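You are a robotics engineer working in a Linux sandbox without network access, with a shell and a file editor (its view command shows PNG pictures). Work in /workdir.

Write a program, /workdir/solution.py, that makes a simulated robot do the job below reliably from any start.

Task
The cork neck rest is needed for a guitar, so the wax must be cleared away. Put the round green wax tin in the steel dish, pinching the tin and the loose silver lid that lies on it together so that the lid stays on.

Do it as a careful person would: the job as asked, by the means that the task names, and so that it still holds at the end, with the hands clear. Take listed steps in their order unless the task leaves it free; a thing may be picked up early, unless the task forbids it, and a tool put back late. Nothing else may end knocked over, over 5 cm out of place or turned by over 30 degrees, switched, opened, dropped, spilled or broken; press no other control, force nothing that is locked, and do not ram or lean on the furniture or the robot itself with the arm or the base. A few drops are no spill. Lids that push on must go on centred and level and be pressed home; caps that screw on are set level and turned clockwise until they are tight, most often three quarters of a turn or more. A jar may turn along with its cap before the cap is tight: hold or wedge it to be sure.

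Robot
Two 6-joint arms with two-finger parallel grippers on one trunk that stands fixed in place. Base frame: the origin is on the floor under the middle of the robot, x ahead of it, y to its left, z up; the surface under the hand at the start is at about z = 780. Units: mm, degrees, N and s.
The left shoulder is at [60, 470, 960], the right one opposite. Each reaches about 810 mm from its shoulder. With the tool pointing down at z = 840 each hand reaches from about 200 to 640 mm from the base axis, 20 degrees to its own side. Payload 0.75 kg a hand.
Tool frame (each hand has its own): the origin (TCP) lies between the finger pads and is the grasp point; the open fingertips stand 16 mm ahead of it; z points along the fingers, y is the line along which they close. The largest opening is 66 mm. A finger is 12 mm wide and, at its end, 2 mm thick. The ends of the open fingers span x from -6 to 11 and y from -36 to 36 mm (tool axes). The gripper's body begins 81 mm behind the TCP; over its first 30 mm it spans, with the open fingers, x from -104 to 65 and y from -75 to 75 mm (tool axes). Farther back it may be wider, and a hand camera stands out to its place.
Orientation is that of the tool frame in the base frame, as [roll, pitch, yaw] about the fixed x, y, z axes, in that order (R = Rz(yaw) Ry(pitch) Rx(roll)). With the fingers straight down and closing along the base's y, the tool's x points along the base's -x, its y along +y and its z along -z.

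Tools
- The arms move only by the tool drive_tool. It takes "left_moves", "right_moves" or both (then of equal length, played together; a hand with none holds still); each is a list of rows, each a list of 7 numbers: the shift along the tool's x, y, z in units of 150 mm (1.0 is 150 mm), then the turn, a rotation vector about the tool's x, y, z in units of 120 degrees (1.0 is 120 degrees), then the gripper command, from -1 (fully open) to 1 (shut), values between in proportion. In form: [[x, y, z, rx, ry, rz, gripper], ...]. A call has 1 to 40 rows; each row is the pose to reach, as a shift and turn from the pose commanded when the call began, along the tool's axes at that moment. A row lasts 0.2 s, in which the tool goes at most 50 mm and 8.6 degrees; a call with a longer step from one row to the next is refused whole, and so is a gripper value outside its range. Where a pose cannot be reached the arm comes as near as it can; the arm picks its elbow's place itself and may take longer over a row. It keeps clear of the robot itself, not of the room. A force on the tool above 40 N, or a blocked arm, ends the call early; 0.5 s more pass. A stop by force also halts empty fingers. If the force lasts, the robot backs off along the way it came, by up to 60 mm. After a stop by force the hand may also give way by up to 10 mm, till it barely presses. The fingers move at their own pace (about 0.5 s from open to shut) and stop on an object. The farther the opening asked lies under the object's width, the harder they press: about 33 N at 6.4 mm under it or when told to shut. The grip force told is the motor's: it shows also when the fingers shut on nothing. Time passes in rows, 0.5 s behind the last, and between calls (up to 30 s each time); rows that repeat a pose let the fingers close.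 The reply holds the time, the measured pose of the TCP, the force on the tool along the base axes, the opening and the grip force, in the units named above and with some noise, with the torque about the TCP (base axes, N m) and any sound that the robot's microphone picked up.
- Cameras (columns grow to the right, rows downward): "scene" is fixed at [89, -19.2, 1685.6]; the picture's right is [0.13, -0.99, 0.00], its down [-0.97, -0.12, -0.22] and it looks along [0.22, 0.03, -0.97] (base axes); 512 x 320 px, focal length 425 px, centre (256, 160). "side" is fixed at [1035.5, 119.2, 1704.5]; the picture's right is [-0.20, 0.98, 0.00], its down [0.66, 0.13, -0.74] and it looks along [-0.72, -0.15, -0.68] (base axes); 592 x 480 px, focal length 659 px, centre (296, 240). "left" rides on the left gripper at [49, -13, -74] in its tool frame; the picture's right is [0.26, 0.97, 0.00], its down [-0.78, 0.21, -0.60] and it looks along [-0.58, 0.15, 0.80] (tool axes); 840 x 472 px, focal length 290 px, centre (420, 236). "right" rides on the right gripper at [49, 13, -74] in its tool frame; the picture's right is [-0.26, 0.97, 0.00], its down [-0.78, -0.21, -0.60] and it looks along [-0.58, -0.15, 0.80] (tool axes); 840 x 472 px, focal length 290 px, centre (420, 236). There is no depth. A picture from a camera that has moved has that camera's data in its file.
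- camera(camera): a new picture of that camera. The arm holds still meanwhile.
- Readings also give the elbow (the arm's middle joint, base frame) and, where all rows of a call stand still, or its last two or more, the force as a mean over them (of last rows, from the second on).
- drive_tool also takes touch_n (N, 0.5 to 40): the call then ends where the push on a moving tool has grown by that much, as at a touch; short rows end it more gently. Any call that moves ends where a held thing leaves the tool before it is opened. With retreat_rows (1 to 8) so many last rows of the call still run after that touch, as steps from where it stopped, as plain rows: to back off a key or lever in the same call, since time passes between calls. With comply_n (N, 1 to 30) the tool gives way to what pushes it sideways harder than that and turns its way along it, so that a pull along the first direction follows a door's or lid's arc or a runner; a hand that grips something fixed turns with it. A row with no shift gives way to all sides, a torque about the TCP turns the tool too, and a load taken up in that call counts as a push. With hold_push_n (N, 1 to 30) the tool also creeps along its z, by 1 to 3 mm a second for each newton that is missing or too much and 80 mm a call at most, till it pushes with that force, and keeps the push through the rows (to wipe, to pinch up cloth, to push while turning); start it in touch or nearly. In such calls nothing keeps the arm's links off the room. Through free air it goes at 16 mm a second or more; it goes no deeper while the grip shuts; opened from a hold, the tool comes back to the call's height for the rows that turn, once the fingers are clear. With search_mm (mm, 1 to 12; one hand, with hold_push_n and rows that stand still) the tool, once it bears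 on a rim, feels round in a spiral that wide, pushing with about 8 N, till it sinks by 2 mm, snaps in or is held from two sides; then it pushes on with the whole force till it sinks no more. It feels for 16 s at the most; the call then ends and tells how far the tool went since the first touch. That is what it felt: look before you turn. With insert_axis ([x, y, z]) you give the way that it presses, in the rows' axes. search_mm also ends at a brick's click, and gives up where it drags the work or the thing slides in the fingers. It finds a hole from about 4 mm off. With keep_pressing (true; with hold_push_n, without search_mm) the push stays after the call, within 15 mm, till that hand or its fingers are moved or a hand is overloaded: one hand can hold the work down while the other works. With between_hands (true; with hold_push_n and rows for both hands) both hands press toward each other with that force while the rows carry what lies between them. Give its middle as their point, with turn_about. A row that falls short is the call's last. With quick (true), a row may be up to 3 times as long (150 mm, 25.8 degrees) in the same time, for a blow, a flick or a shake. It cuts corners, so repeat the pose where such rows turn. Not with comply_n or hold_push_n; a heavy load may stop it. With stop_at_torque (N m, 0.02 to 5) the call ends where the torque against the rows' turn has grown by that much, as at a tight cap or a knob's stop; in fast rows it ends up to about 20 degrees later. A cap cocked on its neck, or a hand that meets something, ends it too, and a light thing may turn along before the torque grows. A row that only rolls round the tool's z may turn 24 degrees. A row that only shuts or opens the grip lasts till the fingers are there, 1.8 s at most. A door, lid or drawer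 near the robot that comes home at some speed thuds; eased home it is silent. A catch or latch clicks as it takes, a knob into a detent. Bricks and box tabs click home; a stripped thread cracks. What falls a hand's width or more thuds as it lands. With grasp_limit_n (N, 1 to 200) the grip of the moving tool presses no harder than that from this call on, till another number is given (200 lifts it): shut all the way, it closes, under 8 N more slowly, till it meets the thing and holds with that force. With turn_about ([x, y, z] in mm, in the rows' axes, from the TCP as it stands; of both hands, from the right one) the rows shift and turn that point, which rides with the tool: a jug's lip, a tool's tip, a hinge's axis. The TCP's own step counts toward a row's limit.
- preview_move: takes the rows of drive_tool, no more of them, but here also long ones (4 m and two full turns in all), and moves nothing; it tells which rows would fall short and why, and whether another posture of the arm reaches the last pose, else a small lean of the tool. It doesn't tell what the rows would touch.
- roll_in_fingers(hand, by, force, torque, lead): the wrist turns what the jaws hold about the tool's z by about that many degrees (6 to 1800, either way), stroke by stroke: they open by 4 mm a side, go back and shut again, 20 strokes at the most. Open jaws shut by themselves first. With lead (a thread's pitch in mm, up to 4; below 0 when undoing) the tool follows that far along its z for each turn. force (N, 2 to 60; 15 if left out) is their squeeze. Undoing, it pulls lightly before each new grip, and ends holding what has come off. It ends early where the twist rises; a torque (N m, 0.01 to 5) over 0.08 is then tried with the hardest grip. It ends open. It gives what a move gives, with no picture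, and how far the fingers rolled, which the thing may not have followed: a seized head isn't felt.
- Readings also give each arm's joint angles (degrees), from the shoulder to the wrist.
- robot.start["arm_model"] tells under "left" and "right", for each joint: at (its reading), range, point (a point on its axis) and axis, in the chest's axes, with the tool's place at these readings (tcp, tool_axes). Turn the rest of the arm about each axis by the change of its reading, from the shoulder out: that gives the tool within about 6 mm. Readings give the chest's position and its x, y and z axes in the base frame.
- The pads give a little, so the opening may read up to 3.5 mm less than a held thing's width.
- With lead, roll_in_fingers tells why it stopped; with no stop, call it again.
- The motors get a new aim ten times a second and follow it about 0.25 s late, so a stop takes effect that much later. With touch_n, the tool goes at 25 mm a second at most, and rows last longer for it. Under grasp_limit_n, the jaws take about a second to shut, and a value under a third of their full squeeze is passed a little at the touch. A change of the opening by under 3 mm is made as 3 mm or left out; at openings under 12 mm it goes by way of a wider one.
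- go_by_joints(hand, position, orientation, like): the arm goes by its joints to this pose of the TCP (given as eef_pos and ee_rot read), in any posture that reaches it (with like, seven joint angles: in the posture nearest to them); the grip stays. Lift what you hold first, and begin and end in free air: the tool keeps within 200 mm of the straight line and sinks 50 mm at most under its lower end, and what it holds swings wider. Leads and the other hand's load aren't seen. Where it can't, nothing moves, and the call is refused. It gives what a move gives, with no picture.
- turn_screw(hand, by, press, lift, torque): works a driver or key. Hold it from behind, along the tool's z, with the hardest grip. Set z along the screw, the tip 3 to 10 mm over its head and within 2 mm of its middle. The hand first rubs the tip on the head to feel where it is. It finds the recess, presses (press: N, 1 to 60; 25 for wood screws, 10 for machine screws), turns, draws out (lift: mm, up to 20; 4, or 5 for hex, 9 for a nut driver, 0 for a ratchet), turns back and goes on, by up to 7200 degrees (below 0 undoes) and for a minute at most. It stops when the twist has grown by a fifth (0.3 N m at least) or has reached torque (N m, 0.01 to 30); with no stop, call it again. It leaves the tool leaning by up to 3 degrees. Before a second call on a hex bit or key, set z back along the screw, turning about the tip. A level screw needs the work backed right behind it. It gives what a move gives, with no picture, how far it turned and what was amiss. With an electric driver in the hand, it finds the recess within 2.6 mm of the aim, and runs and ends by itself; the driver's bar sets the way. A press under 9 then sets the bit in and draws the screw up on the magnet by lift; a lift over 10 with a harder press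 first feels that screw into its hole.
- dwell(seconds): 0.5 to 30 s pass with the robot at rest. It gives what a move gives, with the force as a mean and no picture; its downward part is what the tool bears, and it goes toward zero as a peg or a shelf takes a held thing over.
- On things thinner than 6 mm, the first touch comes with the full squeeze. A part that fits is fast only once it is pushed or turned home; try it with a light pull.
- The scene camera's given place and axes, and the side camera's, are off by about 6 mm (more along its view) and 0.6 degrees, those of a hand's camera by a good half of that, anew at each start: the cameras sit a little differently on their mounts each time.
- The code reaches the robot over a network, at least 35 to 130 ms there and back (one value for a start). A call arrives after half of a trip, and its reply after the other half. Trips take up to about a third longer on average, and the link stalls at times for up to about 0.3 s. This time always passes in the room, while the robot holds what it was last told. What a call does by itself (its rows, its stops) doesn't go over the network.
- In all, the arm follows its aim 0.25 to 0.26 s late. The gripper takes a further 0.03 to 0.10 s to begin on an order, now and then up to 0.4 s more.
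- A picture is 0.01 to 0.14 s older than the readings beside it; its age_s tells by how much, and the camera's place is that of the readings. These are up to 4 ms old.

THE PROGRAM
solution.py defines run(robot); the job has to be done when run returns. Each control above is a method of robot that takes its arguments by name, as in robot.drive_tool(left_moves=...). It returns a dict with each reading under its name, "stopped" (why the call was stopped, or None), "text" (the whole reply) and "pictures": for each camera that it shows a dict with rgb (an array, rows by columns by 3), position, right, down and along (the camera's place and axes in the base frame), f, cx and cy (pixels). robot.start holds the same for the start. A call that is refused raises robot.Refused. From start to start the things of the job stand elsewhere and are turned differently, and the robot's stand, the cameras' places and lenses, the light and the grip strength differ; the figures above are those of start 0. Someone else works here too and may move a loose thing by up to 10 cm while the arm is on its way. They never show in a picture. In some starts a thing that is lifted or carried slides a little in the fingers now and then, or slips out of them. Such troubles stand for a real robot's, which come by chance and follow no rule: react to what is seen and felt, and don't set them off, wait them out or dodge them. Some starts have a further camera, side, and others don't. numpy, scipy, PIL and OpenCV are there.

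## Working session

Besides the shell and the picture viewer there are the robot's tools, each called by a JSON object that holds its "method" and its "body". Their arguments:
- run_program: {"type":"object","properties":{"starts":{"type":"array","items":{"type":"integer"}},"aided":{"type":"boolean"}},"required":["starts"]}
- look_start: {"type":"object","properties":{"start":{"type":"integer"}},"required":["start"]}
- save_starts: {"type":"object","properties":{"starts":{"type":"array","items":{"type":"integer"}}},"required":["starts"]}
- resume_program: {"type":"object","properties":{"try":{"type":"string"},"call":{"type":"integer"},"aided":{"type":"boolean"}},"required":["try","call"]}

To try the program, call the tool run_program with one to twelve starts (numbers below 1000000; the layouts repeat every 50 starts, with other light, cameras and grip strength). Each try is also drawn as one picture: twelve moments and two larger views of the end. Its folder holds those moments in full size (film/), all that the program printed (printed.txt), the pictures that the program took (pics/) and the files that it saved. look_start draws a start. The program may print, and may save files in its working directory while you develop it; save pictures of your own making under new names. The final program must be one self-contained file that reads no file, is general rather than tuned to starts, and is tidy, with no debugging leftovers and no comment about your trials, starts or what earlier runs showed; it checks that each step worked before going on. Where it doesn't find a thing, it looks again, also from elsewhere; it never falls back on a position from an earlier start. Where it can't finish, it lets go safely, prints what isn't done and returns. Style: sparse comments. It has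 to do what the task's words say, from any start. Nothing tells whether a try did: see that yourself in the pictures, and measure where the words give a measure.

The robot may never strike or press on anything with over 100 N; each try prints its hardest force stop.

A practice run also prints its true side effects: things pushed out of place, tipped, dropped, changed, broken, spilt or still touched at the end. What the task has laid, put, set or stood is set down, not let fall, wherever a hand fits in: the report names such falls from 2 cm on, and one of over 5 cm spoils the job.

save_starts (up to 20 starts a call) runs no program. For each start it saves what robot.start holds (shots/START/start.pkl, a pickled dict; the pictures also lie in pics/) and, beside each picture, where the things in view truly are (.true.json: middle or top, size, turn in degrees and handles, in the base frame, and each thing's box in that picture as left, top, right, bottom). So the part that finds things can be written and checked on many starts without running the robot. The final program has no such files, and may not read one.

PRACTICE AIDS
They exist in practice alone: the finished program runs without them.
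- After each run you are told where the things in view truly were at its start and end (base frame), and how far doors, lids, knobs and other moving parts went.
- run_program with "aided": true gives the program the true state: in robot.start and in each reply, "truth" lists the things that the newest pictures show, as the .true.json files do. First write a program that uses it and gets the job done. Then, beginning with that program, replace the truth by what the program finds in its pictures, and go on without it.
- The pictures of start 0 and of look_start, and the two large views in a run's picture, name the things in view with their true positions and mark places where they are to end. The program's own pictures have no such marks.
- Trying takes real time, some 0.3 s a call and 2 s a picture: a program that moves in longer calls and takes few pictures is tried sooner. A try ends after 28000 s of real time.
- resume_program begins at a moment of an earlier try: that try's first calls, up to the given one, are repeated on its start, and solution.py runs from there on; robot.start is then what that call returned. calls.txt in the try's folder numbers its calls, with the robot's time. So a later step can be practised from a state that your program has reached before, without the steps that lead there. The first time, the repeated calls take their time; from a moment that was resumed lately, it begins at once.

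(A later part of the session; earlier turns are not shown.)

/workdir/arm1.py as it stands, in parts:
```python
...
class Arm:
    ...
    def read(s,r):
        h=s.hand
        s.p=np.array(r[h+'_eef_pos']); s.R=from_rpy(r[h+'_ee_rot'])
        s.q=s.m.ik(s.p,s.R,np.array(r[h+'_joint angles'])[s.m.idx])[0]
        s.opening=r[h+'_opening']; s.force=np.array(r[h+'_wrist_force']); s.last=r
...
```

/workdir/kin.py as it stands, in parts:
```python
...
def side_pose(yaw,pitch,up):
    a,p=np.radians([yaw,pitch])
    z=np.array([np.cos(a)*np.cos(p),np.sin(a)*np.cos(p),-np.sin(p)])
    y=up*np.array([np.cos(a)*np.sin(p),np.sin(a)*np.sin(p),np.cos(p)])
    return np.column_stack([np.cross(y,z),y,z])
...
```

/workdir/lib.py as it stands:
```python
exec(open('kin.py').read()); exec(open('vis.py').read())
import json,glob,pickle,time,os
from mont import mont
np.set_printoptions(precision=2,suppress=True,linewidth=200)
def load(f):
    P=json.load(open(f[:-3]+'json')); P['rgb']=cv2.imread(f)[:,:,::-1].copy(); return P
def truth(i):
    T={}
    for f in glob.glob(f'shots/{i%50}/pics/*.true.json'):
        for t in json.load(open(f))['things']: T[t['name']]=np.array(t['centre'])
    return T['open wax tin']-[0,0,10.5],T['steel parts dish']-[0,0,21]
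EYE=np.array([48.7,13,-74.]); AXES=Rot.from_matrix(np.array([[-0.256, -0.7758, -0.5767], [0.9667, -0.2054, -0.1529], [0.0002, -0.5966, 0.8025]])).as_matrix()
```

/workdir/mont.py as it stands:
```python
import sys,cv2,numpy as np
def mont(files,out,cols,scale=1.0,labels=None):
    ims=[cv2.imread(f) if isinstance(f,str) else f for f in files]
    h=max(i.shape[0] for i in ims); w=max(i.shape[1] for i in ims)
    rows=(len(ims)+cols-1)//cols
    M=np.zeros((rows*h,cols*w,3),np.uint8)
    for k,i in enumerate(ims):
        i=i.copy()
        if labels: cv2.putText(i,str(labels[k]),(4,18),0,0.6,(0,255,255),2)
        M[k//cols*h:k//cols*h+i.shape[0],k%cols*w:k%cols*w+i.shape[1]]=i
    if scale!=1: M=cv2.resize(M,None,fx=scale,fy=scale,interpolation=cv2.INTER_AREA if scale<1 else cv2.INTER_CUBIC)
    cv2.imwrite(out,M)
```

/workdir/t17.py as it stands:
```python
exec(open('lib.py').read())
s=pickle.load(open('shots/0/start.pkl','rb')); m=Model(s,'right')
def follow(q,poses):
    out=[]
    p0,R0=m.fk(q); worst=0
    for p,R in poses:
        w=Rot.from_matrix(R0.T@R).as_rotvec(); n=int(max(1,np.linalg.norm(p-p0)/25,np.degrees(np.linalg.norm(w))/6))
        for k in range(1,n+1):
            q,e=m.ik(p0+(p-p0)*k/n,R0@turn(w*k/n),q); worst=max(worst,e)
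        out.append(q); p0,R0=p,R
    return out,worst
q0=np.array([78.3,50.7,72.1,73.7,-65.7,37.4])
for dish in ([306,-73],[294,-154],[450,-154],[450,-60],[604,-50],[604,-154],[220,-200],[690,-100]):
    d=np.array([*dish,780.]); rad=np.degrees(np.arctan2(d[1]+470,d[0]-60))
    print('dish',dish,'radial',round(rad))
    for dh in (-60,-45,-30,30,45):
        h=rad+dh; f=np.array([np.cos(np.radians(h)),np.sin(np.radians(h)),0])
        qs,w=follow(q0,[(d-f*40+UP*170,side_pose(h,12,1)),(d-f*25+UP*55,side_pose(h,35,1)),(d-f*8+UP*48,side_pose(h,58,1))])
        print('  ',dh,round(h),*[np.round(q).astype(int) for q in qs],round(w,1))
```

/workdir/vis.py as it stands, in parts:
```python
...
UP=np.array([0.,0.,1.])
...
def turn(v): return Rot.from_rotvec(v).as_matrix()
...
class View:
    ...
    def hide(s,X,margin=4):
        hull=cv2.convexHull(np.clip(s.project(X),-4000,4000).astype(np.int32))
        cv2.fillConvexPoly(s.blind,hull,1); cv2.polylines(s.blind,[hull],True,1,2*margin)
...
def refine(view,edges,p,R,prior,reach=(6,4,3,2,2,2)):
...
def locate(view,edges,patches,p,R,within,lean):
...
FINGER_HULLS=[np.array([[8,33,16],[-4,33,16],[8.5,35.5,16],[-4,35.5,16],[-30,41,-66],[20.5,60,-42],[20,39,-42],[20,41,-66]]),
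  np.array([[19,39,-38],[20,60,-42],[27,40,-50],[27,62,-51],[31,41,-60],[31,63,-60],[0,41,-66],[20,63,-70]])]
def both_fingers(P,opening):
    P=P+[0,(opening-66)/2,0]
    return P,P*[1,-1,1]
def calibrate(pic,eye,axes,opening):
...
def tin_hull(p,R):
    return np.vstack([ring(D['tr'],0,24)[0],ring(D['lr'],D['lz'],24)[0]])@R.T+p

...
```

View /workdir/pics/e1.png

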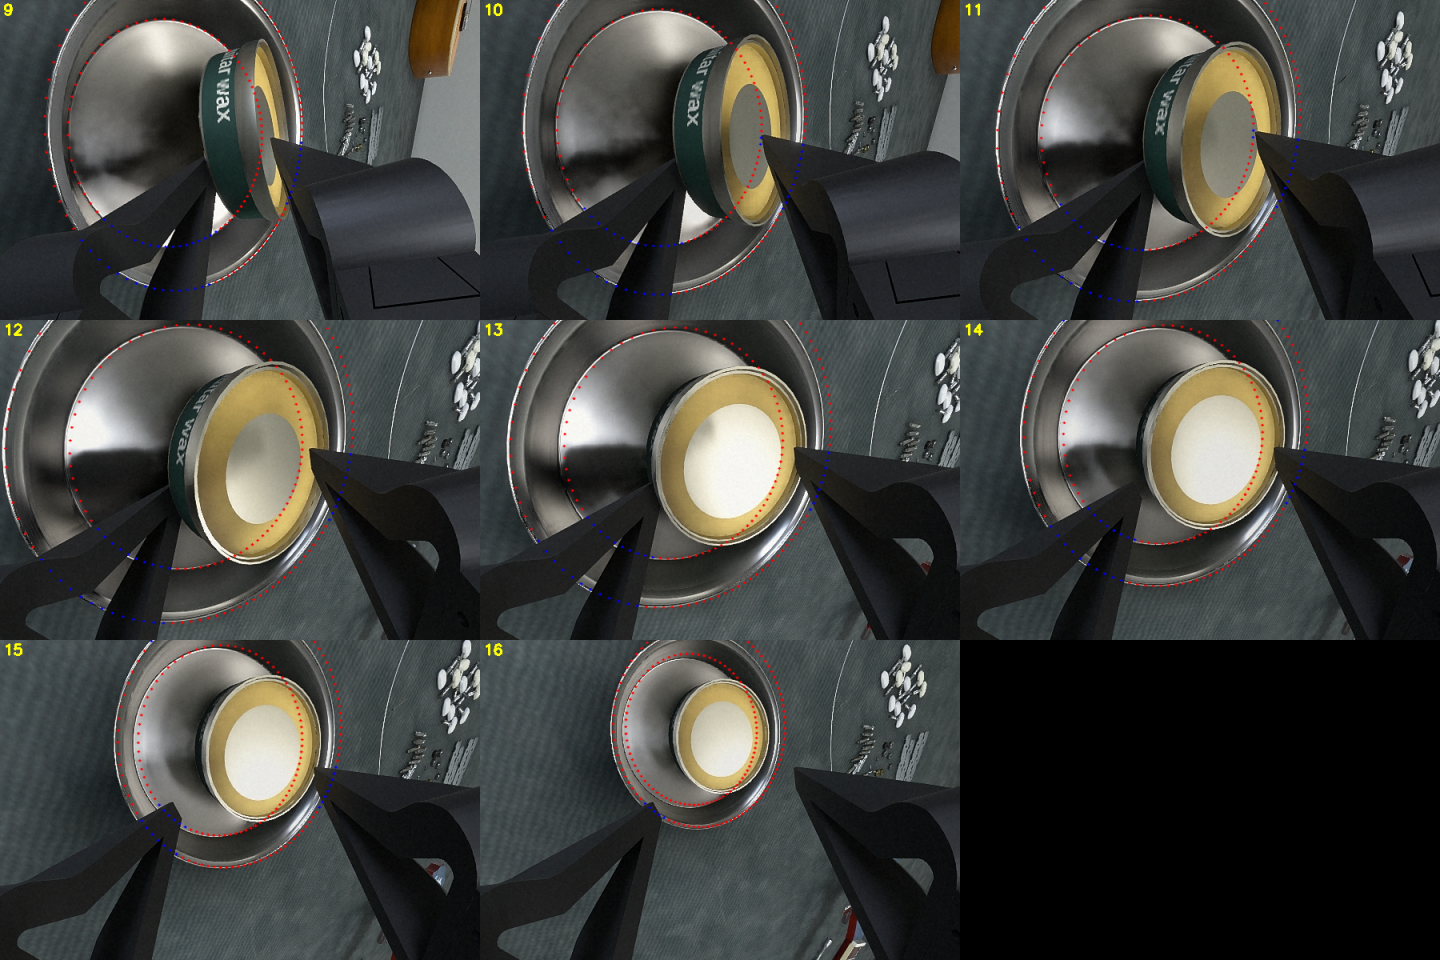

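```bash
cd /workdir && ls runs/009_start9/pics | head -50 && cat > t18.py <<'EOF'
exec(open('lib.py').read())
for run,st in (('runs/009_start9',9),('runs/007_start0',0)):
    tin,dish=truth(st)
    fs=sorted(glob.glob(run+'/pics/*right.png'))
    fs=[f for f in fs if not f.endswith('000_right.png')][:4]
    eye,axes,sh=calibrate(load(fs[0]),EYE,AXES,66)
    p,R=tin,np.eye(3)
    for k,f in enumerate(fs):
        pic=load(f)
        RR=Rot.from_matrix(np.column_stack([pic['right'],pic['down'],pic['along']])@AXES.T).as_matrix(); pp=np.array(pic['position'])-RR@EYE
        v=View(pic,pp+RR@eye,RR@axes)
        for H in FINGER_HULLS:
            for F in both_fingers(H,66): v.hide(F@RR.T+pp)
        t0=time.time()
        a,A,sh,seen,mer=locate(v,tin_edges,tin_patches,p,R,40 if k==0 else 10,6)
        p,R,sh2,seen2=max((refine(v,stack_edges,a,A@turn(UP*np.radians(y)),(a,A,5,4)) for y in (-6,-3,0,3,6)),key=lambda a:a[2])
        v.hide(tin_hull(a,A))
        r0=p-R@UP*83.5
        r,Q,sh3,seen3=refine(v,rest_edges,r0,R,(r0,R,8,3))
        print(f[-14:],'tin',R.T@(a-p),R.T@A[:,2],round(sh,2),round(mer,2),'stack',round(sh2,2),'rest top',R.T@(r+Q@UP*83.5-p),Rot.from_matrix(R.T@Q).as_rotvec(degrees=True),round(sh3,2),round(seen3,2),round(time.time()-t0,2))
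EOF
python3 t18.py
```

```text
000_left.json
000_left.png
000_right.json
000_right.png
000_scene.json
000_scene.png
000_side.json
000_side.png
005_right.json
005_right.png
009_right.json
009_right.png
012_right.json
012_right.png
018_right.json
018_right.png
023_right.json
023_right.png
028_right.json
028_right.png
032_right.json
032_right.png
034_right.json
034_right.png
037_right.json
037_right.png
039_right.json
039_right.png
043_right.json
043_right.png
044_side.json
044_side.png
047_right.json
047_right.png
048_side.json
048_side.png
052_right.json
052_right.png
053_side.json
053_side.png
057_right.json
057_right.png
058_side.json
058_side.png
061_right.json
061_right.png
062_side.json
062_side.png
066_right.json
066_right.png
/005_right.png tin [ 0.16 -0.16 -0.06] [-0.  0.  1.] 0.77 1.51 stack 0.76 rest top [-0.97 -0.17  0.77] [ 0.02 -0.18  0.11] 0.8 0.47 1.0
/009_right.png tin [-0.26  0.2   0.  ] [ 0. -0.  1.] 0.75 1.26 stack 0.75 rest top [ 0.2  -0.05  0.01] [ 0.01  0.25 -0.07] 0.78 0.69 0.83
/012_right.png tin [-0.24  0.13 -0.03] [ 0. -0.  1.] 0.75 1.26 stack 0.74 rest top [-0.04 -0.12 -0.08] [ 0.15 -0.11  0.1 ] 0.77 0.67 0.85
/018_right.png tin [-0.17  0.18 -0.07] [ 0. -0.  1.] 0.71 1.21 stack 0.72 rest top [-0.24 -0.09 -0.21] [ 0.16 -0.42  0.13] 0.77 0.67 0.76
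/005_right.png tin [ 0.5  -0.11 -0.2 ] [-0.  0.  1.] 0.74 1.49 stack 0.73 rest top [-0.68  0.01  0.42] [-0.05 -0.31  0.14] 0.77 0.62 1.09
/008_right.png tin [-0.11  0.15  0.13] [-0. -0.  1.] 0.76 1.25 stack 0.74 rest top [-0.18 -0.08 -0.06] [ 0.06 -0.2  -0.09] 0.73 0.72 0.71
/012_right.png tin [-0.07  0.1   0.15] [-0. -0.  1.] 0.77 1.25 stack 0.75 rest top [ 0.08 -0.02 -0.01] [ 0.    0.09 -0.05] 0.75 0.67 0.7
/016_right.png tin [-0.11  0.05  0.03] [-0. -0.  1.] 0.75 1.23 stack 0.74 rest top [ 0.1  -0.04 -0.05] [0.06 0.06 0.02] 0.75 0.67 0.7
```

```bash
cd /workdir && cat > t19.py <<'EOF'
exec(open('t17.py').read().split('for dish in')[0])
rail=np.array([[x,-75,z] for x in (-35,35) for z in (-81,-111)])
for dish in ([306,-73],[294,-118],[355,-75],[356,-117],[380,-86],[406,-154],[250,-100],[260,-220]):
    d=np.array([*dish,780.]); rad=np.degrees(np.arctan2(d[1]+470,d[0]-60))
    print('dish',dish,'radial',round(rad))
    for dh in (-30,-20,30,45,60,75):
        h=rad+dh; f=np.array([np.cos(np.radians(h)),np.sin(np.radians(h)),0])
        P=[(d-f*60+UP*175,side_pose(h,20,1)),(d-f*24+UP*58,side_pose(h,37,1)),(d-f*8+UP*55,side_pose(h,56,1)),(d-f*50+UP*140,side_pose(h,56,1))]
        qs,w=follow(q0,P)
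        X=rail@P[1][1].T+P[1][0]
        print('  ',dh,round(h),*[np.round(q).astype(int) for q in qs],round(w,1),'clear',np.maximum(X[:,0]-180,X[:,2]-833).min().round())
EOF
python3 t19.py
```

```text
dish [306, -73] radial 58
   -30 28 [ 84   6 134  77 -53  48] [ 75  22 127  74 -37  52] [ 68  21 116 126 -26  -4] [ 72   5 118 140 -37 -18] 0.0 clear -6.0
   -20 38 [ 78   1 141  59 -44  56] [ 70  20 132  54 -32  61] [ 65  19 118 126 -18 -15] [ 68   3 122 145 -29 -33] 0.0 clear -1.0
   30 88 [ 32   6 134 -77 -53 132] [ 42  22 127 -74 -37 128] [  48   21  118 -117  -25  175] [  41    6  124 -122  -34  175] 28.4 clear 86.0
   45 103 [ 27  14 121 -95 -66 138] [ 37  26 118 -97 -47 136] [  46   24  110 -129  -38  173] [  39   11  113 -134  -49  175] 12.0 clear 123.0
   60 118 [  26   23  106 -107  -79  142] [  35   32  107 -112  -59  140] [  44   28  103 -134  -49  165] [  38   18  101 -141  -61  171] 0.0 clear 158.0
   75 133 [  28   33   89 -115  -92  145] [  35   38   94 -123  -71  141] [  43   33   94 -140  -60  157] [  38   25   89 -144  -73  162] 0.0 clear 192.0
dish [294, -118] radial 56
   -30 26 [ 87   0 142  79 -56  50] [ 76  18 136  71 -40  59] [ 67  15 126 118 -24   6] [ 72  -2 128 138 -37 -13] 0.0 clear -6.0
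   -20 36 [ 80  -6 149  62 -47  56] [ 70  16 141  51 -35  67] [ 64  14 128 114 -16  -2] [ 68  -5 131 143 -29 -29] 0.0 clear -6.0
   30 86 [ 26   0 142 -79 -57 130] [ 37  18 136 -71 -40 121] [  46   15  126 -118  -24  174] [  37   -1  131 -123  -35  175] 22.5 clear 69.0
   45 101 [ 21   9 130 -97 -69 135] [ 33  22 127 -95 -48 130] [  42   18  120 -125  -36  166] [  35    4  121 -136  -49  175] 4.5 clear 106.0
   60 116 [  21   18  115 -109  -81  138] [  31   27  117 -111  -59  134] [  40   22  114 -132  -47  159] [  34   11  111 -140  -60  167] 0.0 clear 142.0
   75 131 [  23   27   99 -117  -92  140] [  31   33  105 -123  -70  135] [  40   26  106 -138  -57  152] [  34   18  101 -144  -71  158] 0.0 clear 176.0
dish [355, -75] radial 53
   -30 23 [ 77   9 129  76 -51  47] [ 69  25 121  77 -36  47] [ 62  24 110 130 -27 -10] [ 66  10 113 142 -38 -20] 0.0 clear 16.0
   -20 33 [ 71   4 136  59 -43  55] [ 64  23 126  57 -29  57] [ 59  23 112 133 -20 -22] [ 62   7 117 147 -30 -36] 0.0 clear 24.0
   30 83 [ 29   9 129 -76 -51 133] [ 38  25 121 -77 -36 133] [  44   24  113 -117  -26  175] [  37   10  119 -121  -34  175] 32.3 clear 122.0
   45 98 [ 24  17 116 -94 -65 140] [ 34  29 112 -99 -47 141] [  41   28  104 -130  -39  175] [  35   15  108 -133  -49  175] 16.9 clear 160.0
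   60 113 [  23   26  100 -106  -78  145] [  32   35  100 -113  -59  144] [  40   32   96 -136  -51  168] [  35   22   94 -142  -63  174] 0.0 clear 196.0
   75 128 [  24   37   82 -114  -92  149] [  32   42   87 -124  -73  145] [  39   36   87 -141  -62  160] [  34   29   82 -145  -75  165] 0.0 clear 230.0
dish [356, -117] radial 50
   -30 20 [ 77   5 136  77 -54  48] [ 67  21 129  74 -37  53] [ 60  20 117 124 -26  -3] [ 64   4 120 140 -37 -17] 0.0 clear 16.0
   -20 30 [ 70   0 142  60 -45  56] [ 62  19 133  53 -32  62] [ 57  19 120 125 -18 -14] [ 60   2 123 145 -29 -33] 0.0 clear 22.0
   30 80 [ 23   5 136 -77 -54 131] [ 33  21 128 -74 -37 127] [  40   20  119 -117  -25  175] [  33    5  125 -122  -34  175] 27.4 clear 114.0
   45 95 [ 19  13 123 -95 -67 138] [ 29  26 119 -96 -47 135] [  37   23  112 -129  -37  172] [  30   10  114 -134  -49  175] 10.9 clear 153.0
   60 110 [  18   22  107 -107  -79  141] [  27   31  108 -112  -59  139] [  36   27  104 -134  -49  164] [  30   17  102 -141  -61  170] 0.0 clear 189.0
   75 125 [  19   32   90 -115  -92  144] [  27   37   95 -123  -71  140] [  35   32   96 -140  -60  157] [  30   24   91 -144  -73  161] 0.0 clear 224.0
dish [380, -86] radial 50
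   -30 20 [ 74  10 128  76 -51  46] [ 65  25 120  78 -35  46] [ 59  25 108 131 -28 -11] [ 63  11 111 142 -38 -21] 0.0 clear 40.0
   -20 30 [ 68   5 135  58 -42  54] [ 61  23 124  58 -29  56] [ 56  24 111 134 -20 -24] [ 59   8 115 148 -30 -37] 0.0 clear 46.0
   30 80 [ 27  10 128 -76 -51 134] [ 35  26 120 -78 -35 134] [  41   25  111 -117  -26  175] [  34   10  118 -121  -34  175] 33.5 clear 139.0
   45 95 [ 22  18 115 -94 -65 141] [ 31  30 110 -99 -47 142] [  38   28  103 -130  -39  175] [  32   16  106 -133  -49  175] 18.2 clear 177.0
   60 110 [  21   27   99 -106  -78  146] [  29   36   99 -114  -60  145] [  37   33   94 -137  -51  169] [  32   23   93 -142  -63  174] 0.0 clear 213.0
   75 125 [  21   38   80 -114  -92  150] [  29   43   85 -124  -73  146] [  36   38   85 -141  -63  161] [  31   30   80 -145  -75  165] 0.0 clear 249.0
dish [406, -154] radial 42
   -30 12 [ 68   6 134  77 -53  48] [ 59  22 127  74 -37  52] [ 52  21 115 126 -26  -5] [ 56   6 118 140 -37 -18] 0.0 clear 64.0
   -20 22 [ 62   1 141  59 -44  55] [ 54  20 131  54 -31  61] [ 49  20 118 127 -18 -16] [ 52   3 122 146 -29 -34] 0.0 clear 67.0
   30 72 [ 16   6 134 -77 -53 132] [ 26  22 127 -75 -37 128] [  32   21  117 -117  -25  175] [  26    6  124 -122  -34  175] 28.6 clear 145.0
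   45 87 [ 12  14 121 -95 -66 138] [ 21  27 118 -97 -47 137] [  30   24  110 -129  -38  174] [  23   11  112 -134  -49  175] 12.3 clear 184.0
   60 102 [  11   23  106 -107  -79  142] [  20   32  106 -112  -59  140] [  28   28  102 -135  -49  165] [  23   18  100 -141  -61  171] 0.0 clear 221.0
   75 117 [  12   33   88 -115  -92  145] [  20   38   93 -123  -71  141] [  28   33   94 -140  -60  157] [  22   25   89 -144  -73  162] 0.0 clear 257.0
dish [250, -100] radial 63
   -30 33 [ 94  -1 144  80 -57  50] [ 82  17 138  71 -40  60] [ 74  14 127 116 -24   7] [ 79  -3 129 138 -37 -13] 0.0 clear -6.0
   -20 43 [ 88  -7 150  63 -48  56] [ 77  15 142  50 -36  68] [ 71  13 130 113 -16   0] [ 75  -6 132 142 -29 -29] 0.0 clear -6.0
   30 93 [ 31  -1 144 -80 -57 130] [ 43  17 138 -71 -40 120] [  52   14  127 -117  -24  173] [  43   -2  133 -124  -35  175] 21.7 clear 42.0
   45 108 [ 27   8 131 -97 -69 134] [ 38  21 129 -94 -49 129] [  49   17  122 -124  -35  165] [  42    3  122 -136  -49  175] 3.4 clear 78.0
   60 123 [  27   17  116 -109  -81  137] [  37   26  118 -111  -59  133] [  47   21  115 -131  -46  158] [  40   10  112 -140  -60  166] 0.0 clear 113.0
   75 138 [  29   26  101 -117  -92  139] [  37   32  106 -123  -69  134] [  46   25  108 -138  -56  151] [  40   17  102 -144  -70  157] 0.0 clear 146.0
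dish [260, -220] radial 51
   -30 21 [101 -14 158  94 -68  51] [ 81   9 156  72 -47  71] [ 67   2 147 103 -24  26] [ 76 -20 146 136 -41  -5] 0.0 clear -6.0
   -20 31 [ 95 -23 165  82 -58  49] [ 74   7 161  51 -44  78] [ 63   0 150  91 -17  26] [ 70 -24 149 141 -33 -23] 0.0 clear -6.0
   30 81 [  2 -14 158 -94 -68 129] [ 22   9 156 -72 -47 109] [  36    2  147 -103  -24  154] [  24  -18  147 -130  -42  175] 12.7 clear 22.0
   45 96 [   1   -3  145 -106  -77  128] [ 17  13 146 -95 -52 116] [  32    6  142 -116  -34  150] [  22  -12  139 -137  -52  169] 0.0 clear 60.0
   60 111 [   4    7  132 -116  -86  129] [  17   18  137 -112  -59  120] [  30    9  135 -127  -44  146] [  21   -4  131 -140  -61  157] 0.0 clear 96.0
   75 126 [   8   15  119 -124  -94  129] [  18   22  126 -125  -67  122] [  30   14  129 -135  -52  140] [  22    3  122 -144  -69  148] 0.0 clear 131.0
```

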